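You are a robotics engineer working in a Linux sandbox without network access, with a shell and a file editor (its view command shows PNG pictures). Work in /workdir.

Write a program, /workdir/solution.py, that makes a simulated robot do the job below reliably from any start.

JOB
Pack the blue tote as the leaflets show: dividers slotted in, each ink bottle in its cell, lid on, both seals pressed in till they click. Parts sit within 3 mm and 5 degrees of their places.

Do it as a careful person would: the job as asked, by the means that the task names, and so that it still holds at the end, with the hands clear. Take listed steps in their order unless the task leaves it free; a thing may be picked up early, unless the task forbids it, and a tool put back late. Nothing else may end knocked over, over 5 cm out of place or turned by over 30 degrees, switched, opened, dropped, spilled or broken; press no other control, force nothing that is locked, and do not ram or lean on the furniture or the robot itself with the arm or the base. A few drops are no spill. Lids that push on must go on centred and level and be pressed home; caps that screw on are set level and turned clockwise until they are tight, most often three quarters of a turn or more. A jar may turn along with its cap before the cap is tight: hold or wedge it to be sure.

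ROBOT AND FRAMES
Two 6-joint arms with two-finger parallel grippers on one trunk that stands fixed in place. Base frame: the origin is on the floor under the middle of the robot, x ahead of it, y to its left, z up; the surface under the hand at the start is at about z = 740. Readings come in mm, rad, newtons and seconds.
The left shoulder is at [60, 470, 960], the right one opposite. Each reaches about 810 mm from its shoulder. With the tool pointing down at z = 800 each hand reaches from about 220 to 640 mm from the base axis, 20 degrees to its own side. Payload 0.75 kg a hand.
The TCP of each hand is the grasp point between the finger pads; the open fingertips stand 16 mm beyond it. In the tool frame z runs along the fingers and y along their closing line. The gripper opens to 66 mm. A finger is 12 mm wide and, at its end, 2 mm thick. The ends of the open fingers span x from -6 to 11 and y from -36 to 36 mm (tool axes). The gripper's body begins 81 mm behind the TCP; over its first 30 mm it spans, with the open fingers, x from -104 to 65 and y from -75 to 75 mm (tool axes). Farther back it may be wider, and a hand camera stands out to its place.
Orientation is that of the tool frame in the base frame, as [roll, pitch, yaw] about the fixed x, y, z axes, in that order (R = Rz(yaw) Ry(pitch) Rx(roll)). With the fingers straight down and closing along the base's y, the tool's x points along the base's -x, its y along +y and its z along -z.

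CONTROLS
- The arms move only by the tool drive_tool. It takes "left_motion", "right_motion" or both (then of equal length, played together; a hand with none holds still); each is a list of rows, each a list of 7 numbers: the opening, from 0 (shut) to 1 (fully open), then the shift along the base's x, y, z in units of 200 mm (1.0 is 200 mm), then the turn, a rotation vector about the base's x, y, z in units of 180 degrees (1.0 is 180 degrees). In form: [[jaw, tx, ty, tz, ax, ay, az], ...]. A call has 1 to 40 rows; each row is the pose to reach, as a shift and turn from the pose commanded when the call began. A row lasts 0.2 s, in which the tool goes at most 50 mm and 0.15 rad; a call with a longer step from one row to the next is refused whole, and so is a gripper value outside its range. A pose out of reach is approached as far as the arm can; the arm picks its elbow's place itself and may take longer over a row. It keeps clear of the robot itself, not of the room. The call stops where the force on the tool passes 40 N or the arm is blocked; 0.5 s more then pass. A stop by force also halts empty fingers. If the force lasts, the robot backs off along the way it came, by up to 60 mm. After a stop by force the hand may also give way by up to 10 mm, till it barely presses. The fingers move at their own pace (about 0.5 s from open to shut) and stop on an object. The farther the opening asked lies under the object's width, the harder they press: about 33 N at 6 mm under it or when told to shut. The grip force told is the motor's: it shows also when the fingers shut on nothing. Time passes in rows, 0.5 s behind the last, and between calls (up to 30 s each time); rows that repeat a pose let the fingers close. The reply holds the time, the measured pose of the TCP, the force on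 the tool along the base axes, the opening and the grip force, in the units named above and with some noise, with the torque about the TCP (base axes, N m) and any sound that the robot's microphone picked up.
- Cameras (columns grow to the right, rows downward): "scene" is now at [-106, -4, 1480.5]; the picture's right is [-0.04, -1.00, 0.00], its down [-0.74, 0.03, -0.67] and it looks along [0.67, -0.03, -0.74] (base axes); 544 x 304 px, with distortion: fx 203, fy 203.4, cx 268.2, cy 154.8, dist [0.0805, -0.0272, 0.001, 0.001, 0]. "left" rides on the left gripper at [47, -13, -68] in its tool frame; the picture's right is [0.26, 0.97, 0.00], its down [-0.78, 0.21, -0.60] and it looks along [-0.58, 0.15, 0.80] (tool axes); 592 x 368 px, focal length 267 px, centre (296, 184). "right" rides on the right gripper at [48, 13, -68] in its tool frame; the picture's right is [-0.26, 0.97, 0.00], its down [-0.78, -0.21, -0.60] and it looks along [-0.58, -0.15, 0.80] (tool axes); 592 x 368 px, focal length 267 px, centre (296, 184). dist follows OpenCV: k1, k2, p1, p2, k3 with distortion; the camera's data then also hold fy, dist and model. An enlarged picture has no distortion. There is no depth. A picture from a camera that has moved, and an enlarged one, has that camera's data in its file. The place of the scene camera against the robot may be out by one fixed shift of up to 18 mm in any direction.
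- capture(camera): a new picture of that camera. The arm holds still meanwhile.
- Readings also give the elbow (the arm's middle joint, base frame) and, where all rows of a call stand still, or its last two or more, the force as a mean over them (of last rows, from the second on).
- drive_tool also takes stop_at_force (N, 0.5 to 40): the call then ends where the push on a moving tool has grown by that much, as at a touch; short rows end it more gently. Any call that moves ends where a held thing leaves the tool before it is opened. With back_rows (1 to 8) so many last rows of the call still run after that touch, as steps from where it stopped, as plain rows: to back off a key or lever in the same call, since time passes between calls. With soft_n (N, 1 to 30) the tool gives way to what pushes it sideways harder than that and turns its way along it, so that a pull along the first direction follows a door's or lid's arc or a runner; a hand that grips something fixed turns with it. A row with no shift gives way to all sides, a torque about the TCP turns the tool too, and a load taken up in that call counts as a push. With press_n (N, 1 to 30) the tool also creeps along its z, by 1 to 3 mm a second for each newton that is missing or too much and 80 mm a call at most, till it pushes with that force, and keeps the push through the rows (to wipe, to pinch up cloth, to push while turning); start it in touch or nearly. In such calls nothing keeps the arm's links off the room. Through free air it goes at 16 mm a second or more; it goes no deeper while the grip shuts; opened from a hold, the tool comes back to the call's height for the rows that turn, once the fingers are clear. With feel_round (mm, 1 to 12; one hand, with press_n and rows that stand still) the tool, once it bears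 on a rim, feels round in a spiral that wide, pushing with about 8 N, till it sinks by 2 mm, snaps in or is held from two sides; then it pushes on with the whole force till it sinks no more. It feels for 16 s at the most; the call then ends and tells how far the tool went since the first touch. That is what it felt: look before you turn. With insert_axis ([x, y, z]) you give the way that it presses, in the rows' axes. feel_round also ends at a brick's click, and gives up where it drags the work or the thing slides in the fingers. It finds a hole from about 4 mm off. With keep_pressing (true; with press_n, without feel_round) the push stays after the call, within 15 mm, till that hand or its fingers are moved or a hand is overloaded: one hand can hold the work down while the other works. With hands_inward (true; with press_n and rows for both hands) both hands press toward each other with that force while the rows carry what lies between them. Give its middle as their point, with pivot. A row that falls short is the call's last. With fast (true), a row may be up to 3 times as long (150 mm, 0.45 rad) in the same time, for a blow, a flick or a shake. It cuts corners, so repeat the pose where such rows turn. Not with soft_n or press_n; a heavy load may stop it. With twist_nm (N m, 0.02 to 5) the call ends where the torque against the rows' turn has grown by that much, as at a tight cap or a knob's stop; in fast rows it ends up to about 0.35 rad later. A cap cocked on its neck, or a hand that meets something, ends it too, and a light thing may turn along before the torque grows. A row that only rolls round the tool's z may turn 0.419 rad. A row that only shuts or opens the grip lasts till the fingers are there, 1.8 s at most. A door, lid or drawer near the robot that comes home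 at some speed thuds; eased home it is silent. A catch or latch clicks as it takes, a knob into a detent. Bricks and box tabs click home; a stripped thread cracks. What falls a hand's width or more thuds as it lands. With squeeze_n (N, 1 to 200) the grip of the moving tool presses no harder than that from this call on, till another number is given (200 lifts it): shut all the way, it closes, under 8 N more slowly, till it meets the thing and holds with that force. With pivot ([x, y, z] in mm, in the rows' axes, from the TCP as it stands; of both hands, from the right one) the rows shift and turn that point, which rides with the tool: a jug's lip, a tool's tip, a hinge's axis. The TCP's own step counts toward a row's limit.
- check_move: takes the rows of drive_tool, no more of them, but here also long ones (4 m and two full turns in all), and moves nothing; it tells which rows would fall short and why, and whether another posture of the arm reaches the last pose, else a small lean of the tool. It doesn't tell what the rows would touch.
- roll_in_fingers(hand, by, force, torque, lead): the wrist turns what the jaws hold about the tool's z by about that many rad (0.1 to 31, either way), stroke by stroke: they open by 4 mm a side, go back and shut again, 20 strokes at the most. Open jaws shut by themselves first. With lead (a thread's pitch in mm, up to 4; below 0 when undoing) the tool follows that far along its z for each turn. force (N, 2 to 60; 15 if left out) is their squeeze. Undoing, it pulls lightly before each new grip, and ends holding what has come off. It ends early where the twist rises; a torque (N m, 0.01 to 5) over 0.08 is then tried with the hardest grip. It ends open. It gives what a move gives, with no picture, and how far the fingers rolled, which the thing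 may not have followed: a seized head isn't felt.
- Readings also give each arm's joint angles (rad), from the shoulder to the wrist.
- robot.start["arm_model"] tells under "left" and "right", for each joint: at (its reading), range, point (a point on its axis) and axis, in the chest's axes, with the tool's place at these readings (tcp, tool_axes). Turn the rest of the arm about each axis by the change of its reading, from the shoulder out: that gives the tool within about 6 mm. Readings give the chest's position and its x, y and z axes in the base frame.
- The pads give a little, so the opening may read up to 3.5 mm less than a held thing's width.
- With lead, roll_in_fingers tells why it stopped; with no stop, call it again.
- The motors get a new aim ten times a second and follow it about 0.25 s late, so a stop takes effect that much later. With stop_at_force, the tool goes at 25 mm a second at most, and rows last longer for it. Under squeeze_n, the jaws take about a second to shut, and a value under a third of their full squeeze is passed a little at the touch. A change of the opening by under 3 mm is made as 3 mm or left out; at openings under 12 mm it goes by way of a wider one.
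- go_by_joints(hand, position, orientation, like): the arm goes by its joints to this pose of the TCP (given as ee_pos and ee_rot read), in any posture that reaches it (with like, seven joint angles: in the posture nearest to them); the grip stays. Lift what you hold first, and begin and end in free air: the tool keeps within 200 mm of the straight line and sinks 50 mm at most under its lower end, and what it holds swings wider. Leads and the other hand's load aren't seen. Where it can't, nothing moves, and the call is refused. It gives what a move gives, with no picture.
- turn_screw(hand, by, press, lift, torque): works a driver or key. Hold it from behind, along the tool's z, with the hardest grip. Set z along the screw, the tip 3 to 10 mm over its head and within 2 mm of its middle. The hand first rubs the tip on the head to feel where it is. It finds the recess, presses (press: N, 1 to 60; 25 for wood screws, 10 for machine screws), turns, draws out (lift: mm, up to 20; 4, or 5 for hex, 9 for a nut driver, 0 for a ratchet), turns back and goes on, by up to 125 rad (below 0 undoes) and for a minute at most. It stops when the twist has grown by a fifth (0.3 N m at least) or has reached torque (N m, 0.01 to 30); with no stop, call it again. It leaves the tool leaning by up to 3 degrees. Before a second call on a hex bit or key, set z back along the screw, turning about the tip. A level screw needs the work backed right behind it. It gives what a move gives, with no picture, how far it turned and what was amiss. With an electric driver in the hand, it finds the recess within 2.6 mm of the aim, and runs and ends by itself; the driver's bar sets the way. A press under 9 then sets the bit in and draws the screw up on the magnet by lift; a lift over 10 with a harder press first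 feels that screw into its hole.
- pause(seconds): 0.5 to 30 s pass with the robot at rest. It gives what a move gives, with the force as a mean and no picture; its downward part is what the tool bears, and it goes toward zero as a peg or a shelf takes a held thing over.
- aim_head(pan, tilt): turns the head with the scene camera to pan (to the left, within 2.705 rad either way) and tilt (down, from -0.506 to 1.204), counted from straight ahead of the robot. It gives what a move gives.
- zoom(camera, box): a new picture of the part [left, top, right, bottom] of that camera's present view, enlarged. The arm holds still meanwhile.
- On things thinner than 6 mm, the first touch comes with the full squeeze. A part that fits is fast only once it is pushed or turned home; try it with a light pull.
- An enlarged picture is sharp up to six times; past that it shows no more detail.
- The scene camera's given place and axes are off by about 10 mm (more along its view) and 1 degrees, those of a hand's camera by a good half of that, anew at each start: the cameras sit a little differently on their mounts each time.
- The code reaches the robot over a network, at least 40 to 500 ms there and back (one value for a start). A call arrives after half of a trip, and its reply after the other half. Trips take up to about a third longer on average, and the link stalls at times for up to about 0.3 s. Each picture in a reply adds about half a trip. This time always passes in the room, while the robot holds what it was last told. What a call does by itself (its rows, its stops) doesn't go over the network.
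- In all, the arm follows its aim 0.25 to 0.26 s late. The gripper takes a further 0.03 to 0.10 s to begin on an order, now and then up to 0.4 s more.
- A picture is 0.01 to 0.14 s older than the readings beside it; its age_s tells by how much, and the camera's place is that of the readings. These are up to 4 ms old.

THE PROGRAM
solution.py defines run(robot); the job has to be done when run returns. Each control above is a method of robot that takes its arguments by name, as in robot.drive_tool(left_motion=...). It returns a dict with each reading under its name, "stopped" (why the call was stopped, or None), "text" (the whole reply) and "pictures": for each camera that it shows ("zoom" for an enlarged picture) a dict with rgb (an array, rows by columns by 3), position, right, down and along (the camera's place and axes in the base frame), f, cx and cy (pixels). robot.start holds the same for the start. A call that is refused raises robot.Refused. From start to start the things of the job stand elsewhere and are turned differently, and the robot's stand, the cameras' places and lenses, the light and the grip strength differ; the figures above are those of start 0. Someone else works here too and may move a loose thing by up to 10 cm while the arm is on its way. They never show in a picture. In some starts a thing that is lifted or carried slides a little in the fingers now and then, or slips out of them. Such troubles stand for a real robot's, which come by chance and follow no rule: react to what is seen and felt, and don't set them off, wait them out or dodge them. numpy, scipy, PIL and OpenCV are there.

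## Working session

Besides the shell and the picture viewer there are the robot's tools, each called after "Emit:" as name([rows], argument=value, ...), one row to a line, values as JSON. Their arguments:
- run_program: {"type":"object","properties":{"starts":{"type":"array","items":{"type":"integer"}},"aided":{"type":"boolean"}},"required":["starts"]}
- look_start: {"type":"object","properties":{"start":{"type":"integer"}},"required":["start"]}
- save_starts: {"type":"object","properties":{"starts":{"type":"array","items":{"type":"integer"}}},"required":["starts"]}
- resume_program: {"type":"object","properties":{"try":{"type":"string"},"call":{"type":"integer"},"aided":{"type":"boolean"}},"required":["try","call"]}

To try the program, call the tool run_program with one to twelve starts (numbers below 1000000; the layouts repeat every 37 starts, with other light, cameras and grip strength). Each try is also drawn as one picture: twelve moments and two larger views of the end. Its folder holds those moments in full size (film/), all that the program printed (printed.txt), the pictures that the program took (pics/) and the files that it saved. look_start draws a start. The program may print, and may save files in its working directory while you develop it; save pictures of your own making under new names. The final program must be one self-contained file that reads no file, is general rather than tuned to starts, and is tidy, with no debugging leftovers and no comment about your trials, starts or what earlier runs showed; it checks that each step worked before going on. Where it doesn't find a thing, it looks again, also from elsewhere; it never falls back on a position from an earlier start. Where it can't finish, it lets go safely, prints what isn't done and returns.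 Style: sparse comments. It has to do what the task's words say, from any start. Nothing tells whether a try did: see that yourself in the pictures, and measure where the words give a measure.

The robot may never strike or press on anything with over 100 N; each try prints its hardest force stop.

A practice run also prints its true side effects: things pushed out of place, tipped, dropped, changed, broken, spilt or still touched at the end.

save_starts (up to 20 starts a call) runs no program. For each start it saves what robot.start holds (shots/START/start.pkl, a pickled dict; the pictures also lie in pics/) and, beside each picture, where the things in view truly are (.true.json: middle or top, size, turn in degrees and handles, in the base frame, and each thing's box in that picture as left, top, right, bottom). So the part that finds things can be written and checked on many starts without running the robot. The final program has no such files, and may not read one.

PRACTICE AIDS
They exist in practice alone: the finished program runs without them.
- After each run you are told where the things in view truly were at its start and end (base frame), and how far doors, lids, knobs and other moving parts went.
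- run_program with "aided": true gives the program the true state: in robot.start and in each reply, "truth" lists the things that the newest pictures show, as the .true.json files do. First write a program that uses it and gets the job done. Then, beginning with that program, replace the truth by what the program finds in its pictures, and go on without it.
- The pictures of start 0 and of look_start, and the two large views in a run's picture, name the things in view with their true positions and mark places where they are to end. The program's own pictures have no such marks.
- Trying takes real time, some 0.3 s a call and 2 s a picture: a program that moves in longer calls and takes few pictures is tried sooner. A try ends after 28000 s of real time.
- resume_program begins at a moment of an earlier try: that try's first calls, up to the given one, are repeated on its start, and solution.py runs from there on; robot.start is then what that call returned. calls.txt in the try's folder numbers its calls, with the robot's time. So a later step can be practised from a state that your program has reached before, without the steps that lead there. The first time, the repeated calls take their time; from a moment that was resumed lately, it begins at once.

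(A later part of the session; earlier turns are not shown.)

```bash
cd /workdir; cat src/a_base.py src/b_arm.py
```

```text
"""Packs the blue tote: dividers, ink bottles, lid and seals.

Poses are 4x4 matrices in the base frame (mm). Every part is located by fitting its known
shape to the edges in a picture; the same fits calibrate the arms and the cameras.
"""
import functools
import itertools

import cv2
import numpy as np
from scipy.spatial import ConvexHull
from scipy.spatial.transform import Rotation

TABLE = 740.0
HANDS = ("left", "right")
SIDE = {"left": -1, "right": 1}
X, Y, Z = np.eye(3)
DEG = np.pi / 180


class Trouble(Exception):
    """A step did not work."""


# ---------------------------------------------------------------- geometry

def rx(a):
    c, s = np.cos(a), np.sin(a)
    return np.array([[1, 0, 0], [0, c, -s], [0, s, c]])


def ry(a):
    c, s = np.cos(a), np.sin(a)
    return np.array([[c, 0, s], [0, 1, 0], [-s, 0, c]])


def rz(a):
    c, s = np.cos(a), np.sin(a)
    return np.array([[c, -s, 0], [s, c, 0], [0, 0, 1]])


def turn(v):
    return cv2.Rodrigues(np.array(v, float))[0]


def rotvec(R):
    v = 0.5 * np.array([R[2, 1] - R[1, 2], R[0, 2] - R[2, 0], R[1, 0] - R[0, 1]])
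    s, c = np.linalg.norm(v), (np.trace(R) - 1) / 2
    if c < -0.9:
        return Rotation.from_matrix(R).as_rotvec()
    return v * (np.arctan2(s, c) / s if s > 1e-12 else 1)


def pose(p=(0, 0, 0), R=None):
    T = np.eye(4)
    T[:3, 3] = p
    if R is not None:
        T[:3, :3] = R
    return T


def flat(x, y, yaw, z=TABLE):
    return pose((x, y, z), rz(yaw))


def inv(T):
    return pose(-T[:3, :3].T @ T[:3, 3], T[:3, :3].T)


def apply(T, P):
    return np.asarray(P, float) @ T[:3, :3].T + T[:3, 3]


def nudge(v):
    return pose(v[:3], turn(v[3:]))


def gap(A, B):
    """The shift and turn, in A's axes, that lead from A to B."""
    D = inv(A) @ B
    return np.r_[D[:3, 3], rotvec(D[:3, :3])]


def shifted(T, d):
    return pose(d) @ T


def yaw_of(T):
    return np.arctan2(T[1, 0], T[0, 0])


def wrap(a, period=2 * np.pi):
    return (a + period / 2) % period - period / 2


def unit(v):
    v = np.asarray(v, float)
    return v / (np.linalg.norm(v, axis=-1, keepdims=True) + 1e-12)


def norm(v):
    return float(np.linalg.norm(v))


# ---------------------------------------------------------------- arm kinematics

SHOULDER = {"left": np.array([60.0, 470, 960]), "right": np.array([60.0, -470, 960])}
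UPPER, FORE, HAND = float(np.hypot(60, 300)), 300.0, 199.8
CRANK = float(np.arctan2(60, 300))
TOOL_AXES = np.array([[0, 0, 1.0], [0, 1, 0], [-1, 0, 0]])
DOWN = np.diag([-1.0, 1, -1])
LOW = np.array([-2.0, -1.2, 0.2, -2.2, 0.3, -2.95])
HIGH = np.array([2.0, 1.15, 2.7, 2.2, 2.12, 2.95])


def links(hand, q):
    """Elbow, wrist and tool pose at the joint angles q."""
    side = SIDE[hand]
    base = rz(side * q[0])
    elbow = SHOULDER[hand] + base @ ry(q[1]) @ [60.0, 0, 300]
    fore = base @ ry(q[1] + q[2] - np.pi / 2)
    wrist = elbow + FORE * fore[:, 0]
    R = fore @ rx(side * q[3]) @ ry(q[4]) @ rx(side * q[5])
    return elbow, wrist, pose(wrist + HAND * R[:, 0], R @ TOOL_AXES)


def forward(hand, q):
    return links(hand, q)[2]


def inverses(hand, T):
    """Joint angles for a stack of tool poses, and how far the wrist lies from the shoulder."""
    side = SIDE[hand]
    d = T[:, :3, 3] - HAND * T[:, :3, 2] - SHOULDER[hand].astype(T.dtype)
    span = np.sqrt(np.einsum("ij,ij->i", d, d))
    r = np.clip(span, 50, UPPER + FORE - 0.1)
    azimuth, rise = np.arctan2(d[:, 1], d[:, 0]), np.arctan2(d[:, 2], np.hypot(d[:, 0], d[:, 1]))
    q1 = np.pi / 2 - CRANK - rise - np.arccos((UPPER ** 2 + r ** 2 - FORE ** 2) / (2 * UPPER * r))
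    pitch = np.arccos((FORE ** 2 + r ** 2 - UPPER ** 2) / (2 * FORE * r)) - rise
    ca, sa, cp, sp = np.cos(azimuth), np.sin(azimuth), np.cos(pitch), np.sin(pitch)
    fore = np.stack([ca * cp, sa * cp, -sp, -sa, ca, 0 * ca, ca * sp, sa * sp, cp], 1).reshape(-1, 3, 3)
    M = fore @ T[:, :3, :3]
    return np.c_[side * azimuth, q1, np.pi / 2 - q1 + pitch, side * np.arctan2(M[:, 1, 2], -M[:, 2, 2]),
                 np.arccos(np.clip(M[:, 0, 2], -1, 1)), side * np.arctan2(M[:, 0, 1], -M[:, 0, 0])], span


def inverse(hand, T):
    q, span = inverses(hand, T[None])
    return q[0] if span[0] < UPPER + FORE - 1 else None


def strain(hand, T):
    """How badly each pose suits the arm: 0 is at ease, infinite is out of reach."""
    d = T[:, :3, 3] - HAND * T[:, :3, 2] - SHOULDER[hand]
    near, cost = np.einsum("ij,ij->i", d, d) < 597 ** 2, np.full(len(T), np.inf, np.float32)
    q, span = inverses(hand, T[near].astype(np.float32))
    ease = (np.maximum(0, span - 540) / 40) ** 2 + 0.15 * q[:, 3] ** 2 + 0.03 * q[:, 5] ** 2
    cost[near] = np.where(((q > LOW) & (q < HIGH)).all(1), ease, np.inf)
    return cost


def within_reach(hand, T, span=585):
    d = T[:3, 3] - HAND * T[:3, 2] - SHOULDER[hand]
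    return shifted(T, -unit(d) * max(0, norm(d) - span))


def leaning(bearing, tilt, roll=0.0):
    """The tool points down, tilted towards the bearing; unrolled, its camera is underneath."""
    return rz(bearing) @ ry(-tilt) @ DOWN @ rz(roll)


def bearing_of(hand, p):
    return np.arctan2(p[1] - SHOULDER[hand][1], p[0] - SHOULDER[hand][0])


def jacobian(hand, q):
    """How the tool shifts and turns, in its own axes, with each joint."""
    T = forward(hand, q)
    return np.array([gap(T, forward(hand, q + 1e-5 * e)) / 1e-5 for e in np.eye(6)]).T


def loads(hand, q, extra=0.0):
    """Gravity's torque on each joint, in units of that on a level, stretched shoulder."""
    elbow, wrist, T = links(hand, q)
    side, shoulder = SIDE[hand], SHOULDER[hand]
    base = rz(side * q[0])
    fore = base @ ry(q[1] + q[2] - np.pi / 2)
    grip = T[:3, 3] - 110 * T[:3, 2] - 10 * T[:3, 0]
    masses = [(0.7, 0.3 * shoulder + 0.7 * elbow, 1), (0.75, (elbow + wrist) / 2, 2),
              (0.8, grip, 5), (extra, T[:3, 3], 5)]
    joints = [(shoulder, side * Z), (shoulder, base[:, 1]), (elbow, base[:, 1]), (wrist, side * fore[:, 0]),
              (wrist, (fore @ rx(side * q[3]))[:, 1]), (wrist, side * T[:3, 2])]
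    return np.array([sum(m * (a[1] * (p[0] - o[0]) - a[0] * (p[1] - o[1])) for m, p, last in masses if j <= last)
                     for j, (o, a) in enumerate(joints)]) / 1000




# ---------------------------------------------------------------- one arm

SAG = np.array([0, 30, 24, 110, 90, 0]) * 1e-3
PLAY = np.array([4.4, 10.8, 7.5, 2.8, 3.4, 4.5]) * 1e-3
CLOSE = np.array([0.8, 1.0, 1.5, 2.5, 2.5, 4]) * 1e-3
WANDER = np.array([0.6] * 3 + [0.002] * 3)
OPEN = 66.0


def euler(T):
    return [float(a) for a in Rotation.from_matrix(T[:3, :3]).as_euler("xyz")]


def line(A, B, step=6.0):
    d, w = B[:3, 3] - A[:3, 3], rotvec(B[:3, :3] @ A[:3, :3].T)
    n = int(max(norm(d) / step, norm(w) * 400 / step)) + 1
    return [pose(A[:3, 3] + d * t, turn(w * t) @ A[:3, :3]) for t in np.arange(1, n + 1) / n]


class Arm:
    """Each joint sags under its load and lags by its play; both are learnt and commanded ahead."""

    def __init__(self, robot, hand):
        self.robot, self.hand = robot, hand
        self.offset = np.zeros(6)
        self.jaw, self.load = OPEN, 0.0
        self.give = np.c_[SAG, PLAY, np.zeros(6)]
        self.doubt = np.array([np.diag([0.2 * s, 0.25 * p, 0.002]) ** 2 for s, p in zip(SAG, PLAY)])
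        self.read(robot.start)
        self.aim = self.q - self.sag(self.q)

    def read(self, reply):
        self.q = np.delete(np.array(reply[self.hand + "_joint angles"], float), 2)
        self.width = float(reply[self.hand + "_gripper_width"])
        self.force = np.array(reply[self.hand + "_ft_force"], float)
        self.text = reply["text"]

    def tool(self):
        return forward(self.hand, self.q + self.offset)

    def joints(self, T):
        q = inverse(self.hand, T)
        if q is None:
            raise Trouble("a pose is out of reach")
        return q - self.offset

    def sag(self, q):
        return self.give[:, 0] * loads(self.hand, q, self.load) + self.give[:, 2]

    def home(self, q):
        """Goes to q by the joints, which also makes the commanded pose known again."""
        aim = q - self.sag(q)
        T = forward(self.hand, aim)
        self.read(self.robot.go_by_joints(hand=self.hand, position=[float(v) for v in T[:3, 3]], orientation=euler(T),
                                          like=[float(a) for a in np.insert(aim, 2, 0)]))
        self.aim = aim

    def send(self, aims, **options):
        """Plays joint commands as rows; tells whether they all ran."""
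        rows, last, before = [], self.aim, forward(self.hand, self.aim)
        for aim in aims:
            T = forward(self.hand, aim)
            d = gap(before, T)
            n = int(max(norm(d[:3]) / 44, norm(d[3:]) / 0.13)) + 1
            rows += [last + (aim - last) * (i + 1) / n for i in range(n)]
            last, before = aim, T
        for i in range(0, len(rows), 40):
            origin, motion = forward(self.hand, self.aim), []
            for aim in rows[i:i + 40]:
                T = forward(self.hand, aim)
                step = np.r_[(T[:3, 3] - origin[:3, 3]) / 200, rotvec(T[:3, :3] @ origin[:3, :3].T) / np.pi]
                motion.append([self.jaw / OPEN] + [float(v) for v in step])
            reply = self.robot.drive_tool(**{self.hand + "_motion": motion}, **options)
            self.read(reply)
            if reply["stopped"]:
                self.aim = self.q - self.sag(self.q)
                return False
            self.aim = aim
        return True

    def follow(self, path, learn=True, hold=2):
        """Leads the joints through path, one point a row, and ends with the play relaxed."""
        start, mark, way, aims = self.q, self.q.copy(), np.zeros(6), []
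        for i, q in enumerate(path):
            ahead = path[min(i + 1, len(path) - 1)]
            moving = np.abs(ahead - mark) > CLOSE
            way = np.where(moving, np.sign(ahead - mark), way)
            mark = np.where(moving, ahead, mark)
            if i == 0:
                aims.append(start - self.sag(start) + 0.8 * way * self.give[:, 1])
            aims.append(q - self.sag(q) + way * self.give[:, 1])
        end, peak = path[-1], aims[-1]
        if not self.send(aims + [peak] * hold + [end - self.sag(end)]):
            return False
        if learn:
            noise = 1e-6 + ((np.linalg.pinv(jacobian(self.hand, end)) * WANDER) ** 2).sum(1)
            for j in np.flatnonzero(np.abs(end - start) > 0.015):
                row = np.array([loads(self.hand, end, self.load)[j], -way[j], 1])
                P = self.doubt[j] + np.diag([0, 0.03 * PLAY[j], 2e-4]) ** 2
                gain = P @ row / (row @ P @ row + noise[j])
                self.give[j] += gain * np.clip(self.q[j] - peak[j] - row @ self.give[j], -0.008, 0.008)
                self.doubt[j] = P - np.outer(gain, row @ P)
        return True

    def swing(self, *goals, pace=30.0):
        """Through joint positions, in free air."""
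        path, q = [], self.q
        for goal in goals:
            poses = [forward(self.hand, q + (goal - q) * t) for t in np.linspace(0, 1, 5)]
            steps = [gap(a, b) for a, b in zip(poses, poses[1:])]
            n = int(sum(max(norm(d[:3]), 300 * norm(d[3:])) for d in steps) / pace * 1.3) + 2
            t = np.arange(1, n + 1) / n
            path += [q + (goal - q) * s for s in 0.5 * t + 0.25 * (1 - np.cos(np.pi * t))]
            q = goal
        return self.follow(path)

    def slide(self, T, step=6.0, learn=True):
        """Straight to the tool pose T."""
        return self.follow([self.joints(P) for P in line(self.tool(), T, step)], learn)

    def settle(self, T, within=0.7, tries=6, point=(0, 0, 0), learn=True):
        """Corrects till the given point of the tool is where T has it; height counts half."""
        goal, extra = self.joints(T), np.zeros(6)
        for i in range(tries + 1):
            miss = apply(self.tool(), point) - apply(T, point)
            if i == tries or norm(miss * [1, 1, 0.5]) < within * (1 + 0.1 * i) and norm(gap(T, self.tool())[3:]) < 0.015:
                return miss
            self.follow([goal + extra], learn, hold=1)
            extra += 0.25 * (goal - self.q)

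    def grip(self, opening, rows=4, **options):
        self.jaw = float(np.clip(opening, 0, OPEN))
        self.send([self.aim] * rows, **options)
        return self.width
```

```bash
cd /workdir; cat src/c_shapes.py
```

```text
# ---------------------------------------------------------------- shapes

class Solid:
    """A convex body."""

    def __init__(self, corners):
        self.corners = np.array(corners, float)
        self.hull = ConvexHull(self.corners)
        self.planes = np.unique(self.hull.equations.round(5), axis=0)
        self.middle = (self.corners.min(0) + self.corners.max(0)) / 2
        self.radius = np.linalg.norm(self.corners - self.middle, axis=1).max()

    def distance(self, P):
        return (P @ self.planes[:, :3].T + self.planes[:, 3]).max(-1)

    def hides(self, eye, P, grow):
        a, b = (Q @ self.planes[:, :3].T + self.planes[:, 3] - grow for Q in (eye, P))
        t = a / np.where(a == b, 1e-9, a - b)
        enter, leave = np.where(a > 0, t, 0).max(1), np.where(b > 0, t, 1).min(1)
        return (enter < leave) & ~((a > 0) & (b > 0)).any(1)

    def skin(self, step):
        """Points on the surface, about step apart."""
        P = []
        for tri in self.corners[self.hull.simplices]:
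            n = int(np.ptp(tri, axis=0).max() / step * 2) + 1
            P.append(np.array([(i, j, n - i - j) for i in range(n + 1) for j in range(n + 1 - i)]) @ tri / n)
        P = np.vstack([self.corners] + P)
        return P[np.unique(np.round(P / step), axis=0, return_index=True)[1]]


def block(xs, ys, zs):
    return Solid(list(itertools.product(xs, ys, zs)))


def lathe(profile):
    return Solid([(r * np.cos(a), r * np.sin(a), z) for r, z in profile for a in np.arange(16) * np.pi / 8])


def stroke(a, b, outward, step=5.0):
    """Edge samples: point, direction, and the way that leads off the face."""
    a, b = np.array(a, float), np.array(b, float)
    n = max(1, round(norm(b - a) / step))
    return np.array([np.r_[a + (b - a) * (i + 0.5) / n, unit(b - a), outward] for i in range(n)])


def rims(corners, across, step=4.0):
    """Both rims of a plate, each sample with the normals of its two faces; the corners run round across."""
    corners, rows = np.array(corners, float), []
    for a, b in zip(corners, np.roll(corners, -1, 0)):
        side = unit(np.cross(b - a, across))
        for d in (across, -across):
            samples = stroke(a + d, b + d, unit(side + unit(d)), step)
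            rows.append(np.c_[samples, np.tile(np.r_[side, unit(d)], (len(samples), 1))])
    return np.vstack(rows)


def slab(hx, hy, low, high, step=5.0):
    return rims([(x, y, (low + high) / 2) for x, y in ((-hx, -hy), (hx, -hy), (hx, hy), (-hx, hy))], Z * (high - low) / 2, step)


def frame(hx, hy, z, way=1, step=5.0):
    return np.vstack([stroke((-hx, s * hy, z), (hx, s * hy, z), s * way * Y, step) for s in (1, -1)]
                     + [stroke((s * hx, -hy, z), (s * hx, hy, z), s * way * X, step) for s in (1, -1)])


def ring(r, z, x=0.0, way=1, n=24):
    a = np.arange(n) * 2 * np.pi / n
    c, s, o = np.cos(a), np.sin(a), np.zeros(n)
    return np.c_[x + r * c, r * s, o + z, -s, c, o, way * c, way * s, o]


def outline(profile, eye, step):
    """The silhouette of a convex turned body as seen from eye."""
    r, z = np.array([(0, profile[0][1])] + profile + [(0, profile[-1][1])], float).T
    normal = unit(np.c_[np.diff(z), -np.diff(r)])
    cos = (r[1:] - normal[:, 1] * (eye[2] - z[1:]) / np.maximum(normal[:, 0], 1e-9)) / np.hypot(eye[0], eye[1])
    limit, rows = np.arccos(np.clip(cos, -1, 1)), []
    for i in range(1, len(profile) + 1):
        for s in (1, -1):
            n = int(abs(limit[i] - limit[i - 1]) * r[i] / step)
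            out = unit(normal[i] + normal[i - 1])
            rows += [(s * (limit[i - 1] + (limit[i] - limit[i - 1]) * (k + 0.5) / n), r[i], z[i], 0, 1, 0, *out) for k in range(n)]
            dr, dz = r[i + 1] - r[i], z[i + 1] - z[i]
            n = max(1, round(np.hypot(dr, dz) / step)) if 0 < limit[i] < np.pi and dz else 0
            rows += [(s * limit[i], r[i] + dr * (k + 0.5) / n, z[i] + dz * (k + 0.5) / n, dr, 0, dz, *normal[i]) for k in range(n)]
    a, r, z, dr, da, dz, nr, nz = np.reshape(rows, (-1, 8)).T
    c, s = np.cos(a + np.arctan2(eye[1], eye[0])), np.sin(a + np.arctan2(eye[1], eye[0]))
    return np.c_[r * c, r * s, z, unit(np.c_[dr * c - da * s, dr * s + da * c, dz]), nr * c, nr * s, nz]


class Shape:
    def __init__(self, name, colour, solids, edges=(), plates=(), profiles=(), step=3.0):
        self.name, self.colour, self.solids, self.profiles, self.step = name, colour, solids, profiles, step
        self.lines, self.plates = np.vstack([np.zeros((0, 9)), *edges]), np.vstack([np.zeros((0, 15)), *plates])
        self.corners = np.vstack([s.corners for s in solids])
        self.middle = (self.corners.min(0) + self.corners.max(0)) / 2
        self.radius = np.linalg.norm(self.corners - self.middle, axis=1).max()
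        self.turns = np.array([pose(R=rz(a)) for a in np.linspace(0, 2 * np.pi, 24 if profiles else 2, False)])

    def skin(self):
        return np.vstack([s.skin(min(10, self.radius / 5)) for s in self.solids])

    def core(self):
        """Points a little inside the surface."""
        P = np.vstack([s.middle + 0.7 * (s.skin(self.radius / 5) - s.middle) for s in self.solids])
        return P[::len(P) // 120 + 1]

    def edges(self, eye):
        P, ray = self.plates, eye - self.plates[:, :3]
        contour = (P[:, 9:12] * ray).sum(1) * (P[:, 12:] * ray).sum(1) < 0
        return np.vstack([self.lines, P[contour, :9]] + [outline(p, eye, self.step) for p in self.profiles])

    def hides(self, eye, P, grow):
        hit = np.zeros(len(P), bool)
        rays = unit(P - eye)
        for s in self.solids:
            near = ~hit & (np.linalg.norm(np.cross(rays, s.middle - eye), axis=1) < s.radius + 2 * abs(grow))
            if near.any():
                hit[near] = s.hides(eye, P[near], grow)
        return hit


RIM, FLOOR, HOLE, PITCH = 86.0, 3.0, 148.0, 64.0
SIGNS = list(itertools.product((1, -1), repeat=2))

TOTE = Shape("tote", "blue",
             [block((-132, 132), (-68, 68), (0, FLOOR))]
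             + [block((-134, 134), (64 * s, 70 * s), (0, RIM)) for s in (1, -1)]
             + [block((128 * s, 134 * s), (-70, 70), (0, RIM)) for s in (1, -1)]
             + [block((134 * s, 162 * s), (-40, 40), (RIM - 8, RIM)) for s in (1, -1)],
             [frame(128, 64, RIM, -1)]
             + [stroke((-134, 70 * s, RIM), (134, 70 * s, RIM), s * Y) for s in (1, -1)]
             + [stroke((162 * s, -40, RIM), (162 * s, 40, RIM), s * X) for s in (1, -1)]
             + [stroke((136 * s, 40 * t, RIM), (162 * s, 40 * t, RIM), t * Y) for s, t in SIGNS]
             + [stroke((134 * s, 42 * t, RIM), (134 * s, 70 * t, RIM), s * X) for s, t in SIGNS])

BODY = [(25, 0), (26, 1.2), (26, 44), (24.6, 47), (20, 50), (13, 53.5)]
CAP = [(15, 53.3), (15, 72.6)]
BOTTLE = {c: Shape(c + " bottle", c, [lathe(BODY), lathe(CAP)], profiles=[BODY, CAP])
          for c in ("green", "yellow", "black", "red")}
HEAD, STEM = [(9, 16), (9, 30.4), (7.6, 32)], [(1.5, 0), (3, 3), (3, 16)]
SEAL = Shape("seal", "orange", [lathe(HEAD), lathe(STEM)], profiles=[HEAD, STEM], step=1.2)
LID = Shape("lid", "grey", [block((-162, 162), (-70, 70), (8, 12)), block((-44.5, 44.5), (-6.2, 6.2), (12, 34)),
                            block((-127, 127), (-63, 63), (0, 8))],
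            [frame(44.5, 6.2, 34), ring(3.9, 12, HOLE, -1, 12), ring(3.9, 12, -HOLE, -1, 12)], [slab(162, 70, 8, 12)])
RACK = Shape("rack", "card", [block((-150, 150), (-50, 50), (0, 8))]
             + [block((x - 6, x + 6), (-48, 48), (8, 20)) for x in (-113, -39, 39, 113)], plates=[slab(150, 50, 0, 8)])
HOLDER = Shape("holder", "card", [block((-48, 48), (-17, 17), (0, 22))], plates=[slab(48, 17, 0, 22, 3)])


def divider(name, half, bottom, top):
    corners = [(-half, 8), (3 - half, 0), *bottom, (half - 3, 0), (half, 8), (half, 52), *top, (-half, 52)]
    solid = Solid([(x, y, z) for x, z in corners for y in (-2, 2)])
    return Shape(name, "card", [solid], plates=[rims([(x, 0, z) for x, z in corners], -2 * Y, 3)])


LONG = divider("long divider", 125, [], [(x + d, z) for x in (PITCH, 0, -PITCH)
                                         for d, z in ((4, 52), (2.4, 49), (2.4, 26), (-2.4, 26), (-2.4, 49), (-4, 52))])
SHORT = divider("short divider", 61, [(-4.5, 0), (-2.4, 3), (-2.4, 27), (2.4, 27), (2.4, 3), (4.5, 0)], [])
TRUNK = Shape("trunk", None, [block((-300, 180), (-640, 640), (700, 840))])

FINGER = [(x, y, z) for xs, ys, z in (((-2, 8), (0, 1.5), 15.5), ((-21.5, 18), (0, 25), -40)) for x in xs for y in ys]
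KNUCKLE = [(x, y, z) for xs, ys, z in (((-20, 18), (0, 23), -35), ((-26, 28), (0, 28), -48), ((-28, 28), (0, 30), -81))
           for x in xs for y in ys]
HOUSING = [block((-30, 30), (-75, 75), (-111, -81)), block((-104, -30), (-24, 24), (-135, -81)),
           block((-35, 35), (-35, 35), (-200, -111)), block((30, 66), (-26, 26), (-100, -68))]


@functools.lru_cache(None)
def gripper(opening, fingers_only=False):
    solids, edges = [] if fingers_only else list(HOUSING), []
    for s in (1, -1):
        place = lambda p: (p[0], s * (opening / 2 + p[1]), p[2])
        solids += [Solid([place(p) for p in part]) for part in (FINGER, KNUCKLE)]
        edges += [stroke(place((8.44, 2.33, 14)), place((13.63, 13.93, -12)), s * Y, 1.5),
                  stroke(place((-1, 0, 15.5)), place((7, 0, 15.5)), Z, 1.0),
                  stroke(place((-2.49, 0.14, 13)), place((-14.46, 3.49, -20)), -s * Y, 1.5)]
    return Shape("gripper", None, solids, edges)
```

```bash
cd /workdir; cat src/d_see.py
```

```text
# ---------------------------------------------------------------- pictures

# Each colour is a stretch in (log red/green, log blue/green), with its width.
HUES = {"table": ((0.24, -0.05), (0.40, -0.12), 0.10), "red": ((0.62, -0.05), (1.7, -0.2), 0.16),
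        "orange": ((0.6, -0.42), (1.0, -1.6), 0.19), "card": ((0.11, -0.28), (0.33, -0.68), 0.15),
        "yellow": ((0.05, -0.5), (0.3, -2.0), 0.17), "green": ((-0.35, -0.22), (-1.3, -0.8), 0.19),
        "blue": ((-0.15, 0.09), (-0.5, 0.32), 0.13), "grey": ((0.02, 0.0), (-0.08, 0.02), 0.11)}
TABLE_HUE = np.array([0.30, -0.08])


def chroma(rgb):
    level = np.log(np.asarray(rgb, np.float32) + 6)
    return level[..., ::2] - level[..., 1:2]


def hue_charts():
    """For each colour, how well each hue fits it, on a grid of 0.01 from -3 on."""
    hue, like = np.stack(np.meshgrid(*[np.arange(-3, 3, 0.01)] * 2), -1), {}
    for colour, (a, b, width) in HUES.items():
        along = np.subtract(b, a)
        t = np.clip((hue - a) @ along / (along @ along), 0, 1)
        like[colour] = 1 / (1 + (((hue - a - t[..., None] * along) / width) ** 2).sum(-1) ** 2)
    best = np.max(list(like.values()), 0)
    return {colour: (v * v / best).astype(np.float32) for colour, v in like.items()}


CHARTS = hue_charts()


def lookup(image, uv):
    at = (uv - 0.5).astype(np.float32)
    return cv2.remap(image, at[..., 0], at[..., 1], cv2.INTER_LINEAR, borderMode=cv2.BORDER_REPLICATE)


def camera_of(picture):
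    u, _, v = np.linalg.svd(np.c_[picture["right"], picture["down"], picture["along"]])
    return pose(picture["position"], u @ v)


class View:
    """A picture, its camera's pose, and the bodies that stood in the room at the time."""

    def __init__(self, picture, camera, q=None):
        self.rgb = np.asarray(picture["rgb"], np.float32)
        self.f, self.centre = picture["f"], np.array([picture["cx"], picture["cy"]])
        self.size = np.array(self.rgb.shape[1::-1])
        self.camera, self.q, self.pose = camera, q, camera_of(picture)
        self.bodies, self.cast, self.level, self.maps = [], np.zeros(2, np.float32), 160.0, {}

    def project(self, P):
        C = (np.asarray(P, float) - self.pose[:3, 3]) @ self.pose[:3, :3]
        return self.centre + self.f * C[..., :2] / np.maximum(C[..., 2:], 5)

    def inside(self, uv, margin=2):
        return ((uv > margin) & (uv < self.size - margin)).all(-1)

    def covered(self, P, but=None, grow=1.0):
        hit = np.zeros(len(P), bool)
        for owner, shape, T in self.bodies:
            if owner is not but:
                hit |= shape.hides(apply(inv(T), self.pose[:3, 3]), apply(inv(T), P), grow)
        return hit

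    def blot(self, image, P):
        """Clears the image where the convex body with these corners shows."""
        C = apply(inv(self.pose), P)
        ahead, behind = C[C[:, 2] > 10], C[C[:, 2] <= 10]
        if len(ahead):
            C = np.vstack([ahead] + [a + (b - a) * (a[2] - 10) / (a[2] - b[2]) for a in ahead for b in behind])
            uv = self.centre + self.f * C[:, :2] / C[:, 2:]
            outline = cv2.convexHull(np.clip(uv, -30000, 30000).astype(np.int32))
            cv2.fillConvexPoly(image, outline, 0)
            cv2.polylines(image, [outline], True, 0, 3)

    def member(self, colour):
        if colour not in self.maps:
            rgb = cv2.GaussianBlur(self.rgb, (0, 0), 0.7)
            like = lookup(CHARTS["grey" if colour == "black" else colour], (chroma(rgb) - self.cast + 3) * 100)
            if colour == "black":
                like = np.maximum(like / (1 + (rgb[..., 0] / (1.5 * self.level)) ** 8), 1 / (1 + (rgb.max(2) / (0.3 * self.level)) ** 6))
            self.maps[colour] = like
        return self.maps[colour]

    def steps(self, uv, normal, reach, colour, keep=4):
        """The strongest colour steps along each normal: their places and how much they look like the part's edge."""
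        s = np.arange(-reach - 2, reach + 2.1, 0.5)
        rays, side = uv[:, None] + s[:, None] * normal[:, None], normal[:, None, ::-1] * [1, -1]
        rgb = sum(lookup(self.rgb, rays + k * side) for k in (-1.5, 0, 1.5)) / 3
        g = np.linalg.norm(rgb[:, 2:] - rgb[:, :-2], axis=2)
        a, b, c = g[:, 2:-4], g[:, 3:-3], g[:, 4:-2]
        weight = np.where((b >= a) & (b > c), b * b / (b * b + 60), 0)
        if colour:
            own, light = lookup(self.member(colour), rays), rgb.sum(2)
            darker = np.where(light[:, 7:-1] < light[:, 1:-7], 0.9, 0.4)
            weight = weight * (0.1 + 0.9 * np.sqrt(own[:, 1:-7])) * np.maximum(1 - own[:, 7:-1], darker)
        place = s[4:-4] + np.clip(0.25 * (a - c) / np.minimum(a - 2 * b + c, -1e-6), -0.25, 0.25)
        best = np.argsort(-(weight + 1e-4 * b * (weight > 0)), 1)[:, :keep]
        return np.take_along_axis(place, best, 1), np.take_along_axis(weight, best, 1)


class Fit:
    """The pose of a shape that best explains the edges in some views, given a prior pose and its covariance."""

    def __init__(self, shape, prior, doubt, views, but=None):
        self.shape, self.views, self.but = shape, views, but
        w, V = np.linalg.eigh(doubt)
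        self.root = V * np.sqrt(np.maximum(w, 1e-12))
        self.pose, self.count, self.share, self.info = prior, 0, 0.0, np.zeros((6, 6))
        self.matched = [0] * len(views)
        rng = np.random.default_rng(0)
        for reach, blur, draws in ((1, 0.3, 2500), (0.5, 0.15, 1500), (0.15, 0.06, 0), (0.05, 0, 0), (0, 0, 0)):
            rows = [r for r in (self.sample(k, reach) for k in range(len(views))) if r]
            if not rows:
                self.count, self.share = 0, 0.0
                return
            J, place, weight, spread, source = (np.concatenate(c) for c in zip(*rows))
            A, width = J @ self.root, np.maximum(0.6, blur * spread)
            trust = np.minimum(1, 25 / np.bincount(source))[source]
            back = np.linalg.solve(self.root, gap(self.pose, prior))
            starts = [np.zeros(6)]
            if draws:
                tries, some = rng.normal(size=(draws, 6)) * 1.15 * reach, slice(None, None, len(A) // 100 + 1)
                miss = ((place[some] - (tries @ A[some].T)[..., None]) / width[some, None]).astype(np.float32)
                starts += list(tries[np.argsort(-(weight[some] / (1 + miss * miss) ** 2).max(2).sum(1))[:10]])
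            _, z, pull = max((self.climb(z, A, place, weight, width, trust, back) for z in starts), key=lambda r: r[0])
            self.pose = self.pose @ nudge(self.root @ z)
        good = pull > 0.45
        self.count, self.share = int(good.sum()), float(good.mean())
        self.matched = [int(good[source == k].sum()) for k in range(len(views))]
        self.info = (J.T * good * trust) @ J / 0.5 ** 2
        self.doubt = self.root @ np.linalg.inv(self.root.T @ self.info @ self.root + np.eye(6)) @ self.root.T

    def visible(self, view):
        eye = apply(inv(self.pose), view.pose[:3, 3])
        E = self.shape.edges(eye)
        P = apply(self.pose, E[:, :3])
        seen = view.inside(view.project(P))
        if self.shape.colour:
            seen &= ~self.shape.hides(eye, E[:, :3], -0.4) & ~view.covered(P, self.but)
        return E[seen]

    def sample(self, k, reach):
        view = self.views[k]
        E = self.visible(view)
        if len(E) < 4:
            return None
        at = lambda P, T=self.pose: view.project(apply(T, P))
        uv = at(E[:, :3])
        normal = unit(at(E[:, :3] + 0.1 * E[:, 3:6]) - uv)[:, ::-1] * [1, -1]
        normal *= np.where(((at(E[:, :3] + 0.1 * E[:, 6:]) - uv) * normal).sum(1) < 0, -1, 1)[:, None]
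        J = np.array([((at(E[:, :3], self.pose @ nudge(1e-4 * e)) - uv) * normal).sum(1) / 1e-4 for e in np.eye(6)]).T
        spread = np.minimum(np.linalg.norm(J @ self.root, axis=1), 20)
        span = int(3 + 2.7 * reach * np.percentile(spread, 90))
        return (J, *view.steps(uv, normal, span, self.shape.colour), spread, np.full(len(E), k))

    @staticmethod
    def climb(z, A, place, weight, width, trust, back):
        for i in range(10):
            sigma = np.maximum(0.6, width * max(0.45, 0.85 ** i))
            like = weight * np.exp(-0.5 * ((place - (A @ z)[:, None]) / sigma[:, None]) ** 2)
            share = like / (like.sum(1, keepdims=True) + 0.15)
            scale = trust / sigma ** 2
            z = np.linalg.solve((A.T * share.sum(1) * scale) @ A + np.eye(6), A.T @ ((share * place).sum(1) * scale) + back)
        return like.max(1) @ trust - 0.15 * norm(z - back) ** 2, z, share.max(1)


def spread(x, y, z, about_x, about_y, about_z):
    """A covariance from standard deviations in mm and degrees."""
    return np.diag([x, y, z, about_x * DEG, about_y * DEG, about_z * DEG]) ** 2


def resting(thing, mm, deg, lean=0.15):
    """The covariance, in its own frame, of a thing that may have slid and turned on a level surface."""
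    return moved(spread(mm, mm, 0.6, lean, lean, deg), inv(pose(apply(thing.pose, thing.shape.middle))) @ thing.pose)


def moved(doubt, T):
    """The covariance of a frame that rides at T on the frame with the given one."""
    J = np.array([gap(T, nudge(1e-5 * e) @ T) / 1e-5 for e in np.eye(6)]).T
    return J @ doubt @ J.T


# ---------------------------------------------------------------- calibration

class Rig:
    """Joint offsets, camera mounts and the scene camera's error, solved from views of the tote and the fingers."""

    SLOT = {"left": np.arange(12), "right": np.arange(12, 24), "scene": np.arange(24, 30), "tote": np.arange(30, 33)}
    PRIOR = np.array(([1.2 * DEG, 0.5 * DEG, 0.6 * DEG, 2 * DEG, 2 * DEG, 3 * DEG] + [4, 4, 9] + [0.7 * DEG] * 3) * 2
                     + [13, 13, 20] + [0.9 * DEG] * 3 + [40, 40, 5 * DEG])

    def __init__(self, start):
        self.mount = {}
        for hand in HANDS:
            tool = pose(start[hand + "_ee_pos"], Rotation.from_euler("xyz", start[hand + "_ee_rot"]).as_matrix())
            self.mount[hand] = inv(tool) @ camera_of(start["pictures"][hand])
        self.x, self.doubt, self.seen = np.zeros(33), np.diag(self.PRIOR ** 2), []
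        self.head = self.anchor = np.eye(4)

    def offset(self, hand):
        return self.x[self.SLOT[hand][:6]]

    def lens(self, hand, x=None):
        return self.mount[hand] @ nudge((self.x if x is None else x)[self.SLOT[hand][6:]])

    def camera(self, name, q, x=None):
        x = self.x if x is None else x
        if name == "scene":
            return self.head @ nudge(x[24:30])
        return forward(name, q + x[self.SLOT[name][:6]]) @ self.lens(name, x)

    def tote(self, x=None):
        return self.anchor @ flat(*(self.x if x is None else x)[30:], 0)

    def predict(self, name, q, fingers, x):
        return inv(self.lens(name, x)) if fingers else inv(self.camera(name, q, x)) @ self.tote(x)

    def slopes(self, name, q, fingers):
        T, J = self.predict(name, q, fingers, self.x), np.zeros((6, 33))
        for i in np.r_[self.SLOT[name], self.SLOT["tote"]]:
            J[:, i] = gap(T, self.predict(name, q, fingers, self.x + 1e-5 * (np.arange(33) == i))) / 1e-5
        return T, J

    def learn(self, view, thing):
        """Fits the tote or the view's own fingers and takes the result in."""
        shape = thing.shape
        key = view.camera, view.q, shape is not TOTE
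        T, J = self.slopes(*key)
        fit = Fit(shape, view.pose @ T, 1.5 * J @ self.doubt @ J.T + spread(1, 1, 1, 0.3, 0.3, 0.3), [view], thing)
        if fit.share < 0.6 or fit.count < 40:
            return False
        T = inv(view.pose) @ fit.pose
        jitter = spread(0.03, 0.03, 0.03, 0.02, 0.02, 0.02)
        if view.camera in HANDS and shape is TOTE:
            jitter += J[:, self.SLOT[view.camera][:6]] @ J[:, self.SLOT[view.camera][:6]].T * 6e-4 ** 2
        self.seen.append((key, T, np.linalg.solve(np.eye(6) + fit.info @ jitter, fit.info)))
        self.solve()
        return True

    def solve(self):
        for i in range(2):
            H, g = np.diag(self.PRIOR ** -2), -self.x / self.PRIOR ** 2
            for k, (key, T, info) in enumerate(self.seen):
                now, J = self.slopes(*key)
                miss = gap(now, T)
                w = 1.0 if i == 0 and k == len(self.seen) - 1 else 1 / (1 + miss @ info @ miss / 40)
                H, g = H + w * J.T @ info @ J, g + w * J.T @ info @ miss
            self.doubt = np.linalg.inv(H)
            self.x = self.x + self.doubt @ g
```

```bash
cd /workdir; cat src/e_plan.py
```

```text
# ---------------------------------------------------------------- planning

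MAP_X, MAP_Y = np.arange(200, 800, 2.0), np.arange(-760, 760, 2.0)
MAP = np.stack(np.meshgrid(MAP_X, MAP_Y, [TABLE], indexing="ij"), -1)[:, :, 0]
CELLS = {(x, y): colour for y, row in ((-32.5, ("green", "yellow", "black", "red")), (32.5, ("red", "black", "yellow", "green")))
         for x, colour in zip((96.5, 32, -32, -96.5), row)}
STEPS = [[(LONG, flat(0, 0, 0, FLOOR))],
         [(SHORT, flat(x, 0, np.pi / 2, FLOOR)) for x in (0, PITCH, -PITCH)],
         [(BOTTLE[colour], flat(x, y, 0, FLOOR)) for (x, y), colour in CELLS.items()],
         [(LID, flat(0, 0, 0, RIM - 8))],
         [(SEAL, flat(x, 0, 0, RIM - 12)) for x in (HOLE, -HOLE)]]
PLACES = [(step, shape, at) for step, places in enumerate(STEPS) for shape, at in places]
STAGE = (0, 0, 1, 2, 2)
LYING = {SEAL: pose((16, 0, 9), ry(-np.pi / 2)), **{b: pose((30, 0, 26), ry(-np.pi / 2)) for b in BOTTLE.values()}}
REGRASP, DRAG, MISSING = 4.0, 5.0, 14.0


class Thing:
    def __init__(self, shape, where):
        self.shape, self.pose, self.name, self.place = shape, where, shape.name, None


class Relief:
    """The height of everything round some places on a 1 mm grid, grown by several margins."""

    def __init__(self, things, poses):
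        places = np.reshape(poses, (-1, 4, 4))[:, :2, 3]
        self.origin = np.maximum(places.min(0) - 220, (130, -850)).round()
        self.size = np.maximum(np.minimum(places.max(0) + 220, (850, 850)) - self.origin, 1).astype(int)
        height = np.full(self.size, 10 * TABLE, np.int16)
        for P in sorted((apply(t.pose, s.corners) for t in things for s in t.shape.solids), key=lambda P: P[:, 2].max()):
            corners = np.round((P[:, :2] - self.origin)[:, ::-1] * 8).astype(np.int32)
            cv2.fillConvexPoly(height, cv2.convexHull(corners), int(10 * P[:, 2].max()), shift=3)
        self.grown = {}
        for margin in range(1, 17):
            height = cv2.dilate(height, cv2.getStructuringElement(cv2.MORPH_CROSS if margin % 2 else cv2.MORPH_RECT, (3, 3)))
            if margin in (1, 2, 4, 8, 16):
                self.grown[margin] = height.ravel()

    def rise(self, T, points, *margins):
        """How far points that ride on each pose must be raised to keep each margin."""
        T = (pose(np.r_[0.5 - self.origin, 0]) @ T)[:, :3].astype(np.float32)
        P = (T.reshape(-1, 4) @ np.c_[points, np.ones(len(points))].T.astype(np.float32)).reshape(len(T), 3, len(points))
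        i, j = (np.clip(P[:, k].astype(np.int32), 0, self.size[k] - 1) for k in (0, 1))
        cells, level = i * int(self.size[1]) + j, (10 * P[:, 2]).astype(np.int16)
        return np.array([(self.grown[m].take(cells) - level).max(1) / 10 + m for m in margins])

    def crowding(self, T, opening):
        """How tight each tool pose is: 0 is roomy, infinite touches."""
        cost = np.zeros(len(T))
        for points, margins, weights in zip(hand_skin(round(opening)), ((1, 2, 4), (4, 8, 16)), ((0.8, 0.3), (1.2, 0.3))):
            for rows in np.array_split(np.flatnonzero(cost < np.inf), len(T) // 100 + 1):
                tight = self.rise(T[rows], points, *margins) > 0
                cost[rows] += np.where(tight[0], np.inf, weights @ tight[1:])
        return cost


@functools.lru_cache(None)
def hand_skin(opening):
    """Points on the fingers' ends and on the rest of the gripper."""
    solids = gripper(opening).solids
    ends = np.vstack([s.skin(4) for s in solids[-4::2]])
    rest = np.vstack([s.skin(11) for s in solids])
    return ends[ends[:, 2] > -32], rest[(rest[:, 2] < -40) & ((rest[:, 2] > -140) | (rest[:, 2] < -190))]


class Grip:
    """Where the tool stands in a thing's frame when the pads, at depth, close on the point."""

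    def __init__(self, point, depth, width, tilt, roll=0.0, bearing=0.0, cost=0.0, final=True):
        R = leaning(bearing, tilt * DEG, roll)
        self.pose, self.width, self.cost, self.final = pose(point - R @ [3, 0, depth], R), width, cost, final


@functools.lru_cache(None)
def grips(shape):
    rolls, tilts = (0, np.pi), range(-45, 46, 9)
    if shape is SEAL:
        found = [Grip((0, 0, 25), 10.5, 18, t, r, cost=(t - 45) ** 2 / 900) for t in (35, 40, 45, 52, 60, 75, 90) for r in rolls]
        found += [Grip((0, 0, 25), 10.5, 18, t, r, cost=1, final=False) for t in (105, 120, 135) for r in rolls]
        found += [Grip((0, 0, 16), 10, 32, 90, r, cost=2, final=False) for r in (np.pi / 2, -np.pi / 2)]
    elif shape is LID:
        found = [Grip((x, 0, 25), 8, 12.4, t, cost=(t / 40) ** 2 + abs(x) / 12) for x in (0, -15, 15) for t in tilts]
    elif shape is TOTE:
        found = [Grip((x, y, 80), 5, 6, t, cost=(t / 50) ** 2 + abs(x) / 50) for x in (0, -32, 32, -64, 64, -96, 96)
                 for y in (67, -67) for t in tilts]
    elif shape in (LONG, SHORT):
        found = [Grip((s * x, 0, 45), 3, 4, t, cost=(t / 40) ** 2 + (x / 70) ** 2) for s in (1, -1) for t in tilts
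                 for x in ((16, 42, 88) if shape is LONG else (18, 26, 38))]
    else:
        found = [Grip((0, 0, 65.5), 8, 30, t, r, cost=(t / 45) ** 2) for t in (0, 9, 17, 24, 31, 40, 50, 60, 70) for r in rolls]
    return [g for g in found
            if min(s.distance(apply(g.pose, hand_skin(round(g.width + 8))[1])).min() for s in shape.solids) > 3]


class Access:
    """What it costs each hand to hold a shape by each grip, at poses that differ only in place and yaw."""

    def __init__(self, shape, poses, lift=0.0, final=False):
        self.grips, self.poses = grips(shape), np.array(poses)
        ways = [(g, S @ grip.pose) for g, grip in enumerate(self.grips) if grip.final or not final for S in shape.turns]
        ways = [(g, G) for g, G in ways if abs(self.poses[0, 2] @ G[:, 1]) < 0.13 and self.poses[0, 2] @ G[:, 2] < 0.01]
        self.grip, self.ways = np.array([g for g, G in ways], int), np.reshape([G for g, G in ways], (-1, 4, 4))
        T = (self.poses[:, None] @ self.ways).reshape(-1, 4, 4)
        cost = [np.maximum(strain(hand, T), 0.7 * strain(hand, shifted(T, lift * Z))) for hand in HANDS]
        self.cost = np.reshape(cost, (2, len(poses), len(ways))) + [self.grips[g].cost / 2 for g in self.grip]

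    def crowd(self, relief, rows=(0,), most=6.0):
        widths = np.array([self.grips[g].width for g in self.grip])
        for width in set(widths):
            p, w = np.nonzero((self.cost[:, rows].min(0) < most) & (widths == width))
            p = np.array(rows)[p]
            self.cost[:, p, w] += relief.crowding(self.poses[p] @ self.ways[w], width + 8)
        self.cost[self.cost >= most] = np.inf
        return self

    def table(self):
        """The least cost by pose, hand and grip."""
        return np.stack([self.cost[:, :, self.grip == g].min(2, initial=np.inf).T for g in range(len(self.grips))], -1)

    def way(self, p, h, g):
        return self.ways[np.argmin(np.where(self.grip == g, self.cost[h, p], np.inf))]


class Move:
    """One hand takes a thing by the tool pose take and leaves it at goal by the tool pose leave, both in its frame."""

    def __init__(self, thing, source, target, p=0, place=None):
        total = source.table()[0] + target.table()[p]
        h, g = np.unravel_index(total.argmin(), total.shape)
        self.thing, self.place, self.cost, self.hand, self.width = thing, place, total[h, g], HANDS[h], source.grips[g].width
        if self.cost < np.inf:
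            self.take, self.leave, self.goal = source.way(0, h, g), target.way(p, h, g), target.poses[p]


class Table:
    """How far each map cell lies from the edges of the free top, and what stands fixed round it."""

    def __init__(self, inland, far):
        self.inland = inland
        leaflets = Solid([(x, y, z) for x, z in ((far, 700), (far + 40, 1000), (far + 200, 700)) for y in (-800, 800)])
        self.fixtures = [Thing(TRUNK, np.eye(4)), Thing(Shape("leaflets", None, [leaflets]), pose((25, 0, 0)))]

    def margin(self, P):
        i, j = (np.clip((P[..., k] - axis[0]) // 2, 0, len(axis) - 1).astype(int) for k, axis in enumerate((MAP_X, MAP_Y)))
        return self.inland[i, j]


def lift_of(shape):
    return 35.0 if shape in (LID, SEAL, TOTE) else 95.0


@functools.lru_cache(None)
def snugness(k):
    """For place k: tool poses in the tote's frame, their grips, and how tight they are in the packed tote."""
    step, shape, at = PLACES[k]
    T = flat(450, 0, np.pi / 2)
    inside = [Thing(s, T @ a) for i, (n, s, a) in enumerate(PLACES) if n <= step and i != k]
    access = Access(shape, [T @ at], final=True)
    return Relief([Thing(TOTE, T)] + inside, T @ at).crowding(T @ at @ access.ways, access.grips[0].width + 8)


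class Planner:
    """Chooses the next move for the things as they stand."""

    def __init__(self, things, table):
        self.things, self.table = things, table
        self.tote = next(t for t in things if t.shape is TOTE)
        self.loose = [t for t in things if t.place is None and t.shape not in (TOTE, RACK, HOLDER)]
        self.todo = [k for k in range(len(PLACES)) if all(t.place != k for t in things)]
        self.now = [k for k in self.todo if PLACES[k][0] == PLACES[self.todo[0]][0]]
        self.sources = {}

    def relief(self, poses, without, totes=()):
        return Relief([t for t in self.things + self.table.fixtures if t not in without] + [Thing(TOTE, T) for T in totes], poses)

    def source(self, thing):
        if thing not in self.sources:
            self.sources[thing] = Access(thing.shape, [thing.pose], 35).crowd(self.relief(thing.pose, [thing]))
        return self.sources[thing]

    def rests(self, thing, keep_off=()):
        """Free poses on the table."""
        shape = thing.shape
        step, yaws = (20, 1) if shape in BOTTLE.values() else (35, 8)
        base = LYING[shape] if shape is SEAL else np.eye(4)
        poses = np.array([flat(x, y, yaw) @ base for x in np.arange(250, 660, step) for y in np.arange(-600, 600, step)
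                          for yaw in np.arange(yaws) * 2 * np.pi / yaws / (2 if shape is LID else 1)])
        poses = poses[self.table.margin(poses[:, :3, 3]) > min(shape.radius, 60) + 35]
        relief = self.relief(poses, [thing], keep_off)
        points = shape.skin[::3]
        points = apply(inv(base), apply(base, points) * [1, 1, 0] + 17 * Z)
        return poses[relief.rise(poses, points, 16)[0] < 0]

    def stopover(self, thing, onward, keep_off=(), bound=np.inf):
        """The move to the free pose from which the onward cost, by hand and grip, is least."""
        poses, source = self.rests(thing, keep_off), self.source(thing)
        if not len(poses) or source.table().min() == np.inf:
            return None
        rest = Access(thing.shape, poses, 35)
        later = self.relief(poses, [thing], keep_off[-1:])
        trip = np.linalg.norm(poses[:, :2, 3] - thing.pose[:2, 3], axis=1) / 600
        total = lambda t: (t + source.table()).min((1, 2)) + (t + onward).min((1, 2)) + trip + REGRASP
        hope, best = total(rest.table()), None
        for rows in np.array_split(np.argsort(hope), len(poses) // 16 + 1)[:25]:
            if hope[rows[0]] >= bound - 0.5:
                break
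            cost = total(rest.crowd(later, rows).table())[rows]
            if cost.min() < bound:
                bound, best = cost.min(), Move(thing, source, rest, rows[cost.argmin()])
                best.cost = bound
        return best

    def pack(self):
        """The cheapest move of the present step: straight into the tote, or to a stopover."""
        relief = self.relief(self.tote.pose @ np.array([PLACES[k][2] for k in self.now]), [])
        targets = {k: Access(PLACES[k][1], [self.tote.pose @ PLACES[k][2]], lift_of(PLACES[k][1]), True).crowd(relief) for k in self.now}
        pairs = [(t, k, targets[k]) for k in self.now for t in self.loose if t.shape is PLACES[k][1]]
        best = min((Move(t, self.source(t), target, place=k) for t, k, target in pairs), key=lambda m: m.cost, default=None)
        best = best if best and best.cost < np.inf else None
        for t, k, target in sorted(pairs, key=lambda p: self.source(p[0]).table().min() + p[2].table().min()):
            bound = best.cost - 1 if best else np.inf
            if self.source(t).table().min() + target.table().min() + REGRASP < bound and t.shape not in (LONG, SHORT):
                best = self.stopover(t, target.table(), bound=bound) or best
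        return best

    def berths(self):
        """Poses for the tote, the present one first, with what the rest of the job would cost at each."""
        x0, y0, yaw0 = *self.tote.pose[:2, 3], yaw_of(self.tote.pose)
        poses = np.array([self.tote.pose] + [flat(x, y, yaw0 + wrap(yaw - yaw0, np.pi)) for yaw in np.array([90, 82, 98]) * DEG
                                             for x in np.arange(450, max(x0, 560) + 10, 10) for y in np.arange(-240, 170, 20)])
        reach = {t: Access(t.shape, [t.pose], 35).table()[0] for t in self.loose}
        stages, doable = np.zeros((3, len(poses))), np.zeros(len(poses), bool)
        for k in self.todo:
            step, shape, at = PLACES[k]
            target = Access(shape, poses @ at, lift_of(shape), True)
            target.cost += snugness(k)
            table = target.table()
            cost = table.min((1, 2)) + REGRASP + 1 + (np.inf if shape in (LONG, SHORT) else 0)
            for t in self.loose:
                if t.shape is shape:
                    cost = np.minimum(cost, (table + reach[t]).min((1, 2)))
            stages[STAGE[step]] += np.minimum(cost, MISSING * (3 if step > 2 else 1))
            doable |= (cost < MISSING) & (k in self.now)
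        cost = np.zeros(len(poses))
        for stage in range(2, STAGE[PLACES[self.now[0]][0]], -1):
            cost = np.minimum(cost + stages[stage], (cost + stages[stage]).min() + DRAG + 3 * stage)
        return poses, np.where(doable, cost + stages[STAGE[PLACES[self.now[0]][0]]], np.inf)

    def shift(self):
        """The move that brings the tote to a better pose or clears its way, if there is one."""
        poses, cost = self.berths()
        start, best = self.tote.pose, None
        others = [t for t in self.things if t is not self.tote and t.place is None]
        picks = {t: Access(t.shape, [t.pose], 35) for t in self.loose if t.shape not in (LONG, SHORT)}
        picks = {t: (t.pose @ a.ways)[np.argsort(a.cost.min(0)[0])[:min(40, (a.cost.min(0) < 6).sum())]] for t, a in picks.items()}
        alone = Relief([self.tote], start)
        shut = lambda T: [t for t in picks if alone.crowding(start @ inv(T) @ picks[t], grips(t.shape)[0].width + 8).min(initial=9) > 3]
        bound = cost[0] + MISSING * len(shut(start))
        cost += DRAG + 0.4 * sum(t.place is not None for t in self.things) + np.linalg.norm(poses[:, :2, 3] - start[:2, 3], axis=1) / 200
        for i in np.argsort(cost):
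            if cost[i] >= bound:
                break
            path = line(start, poses[i], 15)
            gaps = {t: min(s.distance(np.vstack([apply(inv(T) @ t.pose, t.shape.skin[::2]) for T in path[-1::-1]])).min()
                           for s in TOTE.solids) for t in others if norm(t.pose[:2, 3] - poses[i, :2, 3]) < 200 + t.shape.radius + 15 * len(path)}
            blockers = [t for t in gaps if gaps[t] < 7]
            total = cost[i] + REGRASP * len(blockers)
            if total >= bound or any(t not in picks or self.source(t).table().min() == np.inf for t in blockers):
                continue
            for t in shut(poses[i]):
                if t not in blockers:
                    free = self.source(t).table().min() < np.inf
                    blockers += [t] * bool(free)
                    total += REGRASP if free else MISSING
            relief = self.relief(path + [start], [t for t in self.things if t not in others or t in blockers])
            ends = [Access(TOTE, [T], 35) for T in (start, poses[i])]
            both = ends[0].crowd(relief).cost + ends[1].crowd(relief).cost
            ends[0].cost = ends[1].cost = both / 2
            move = Move(self.tote, *ends)
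            if total + move.cost / 2 < bound:
                bound, best = total + move.cost / 2, (move, blockers, path)
        if best is None:
            return None
        move, blockers, path = best
        for t in blockers:
            onward = np.min([Access(t.shape, [path[-1] @ at], lift_of(t.shape), True).table()[0] for step, shape, at in PLACES if shape is t.shape], 0)
            aside = self.stopover(t, np.minimum(onward, REGRASP + 1), path)
            if aside:
                return aside
        return None if blockers else move

    def next(self):
        covered = any(t.shape is LID and t.place is not None for t in self.things)
        return (None if covered else self.shift()) or self.pack()
```

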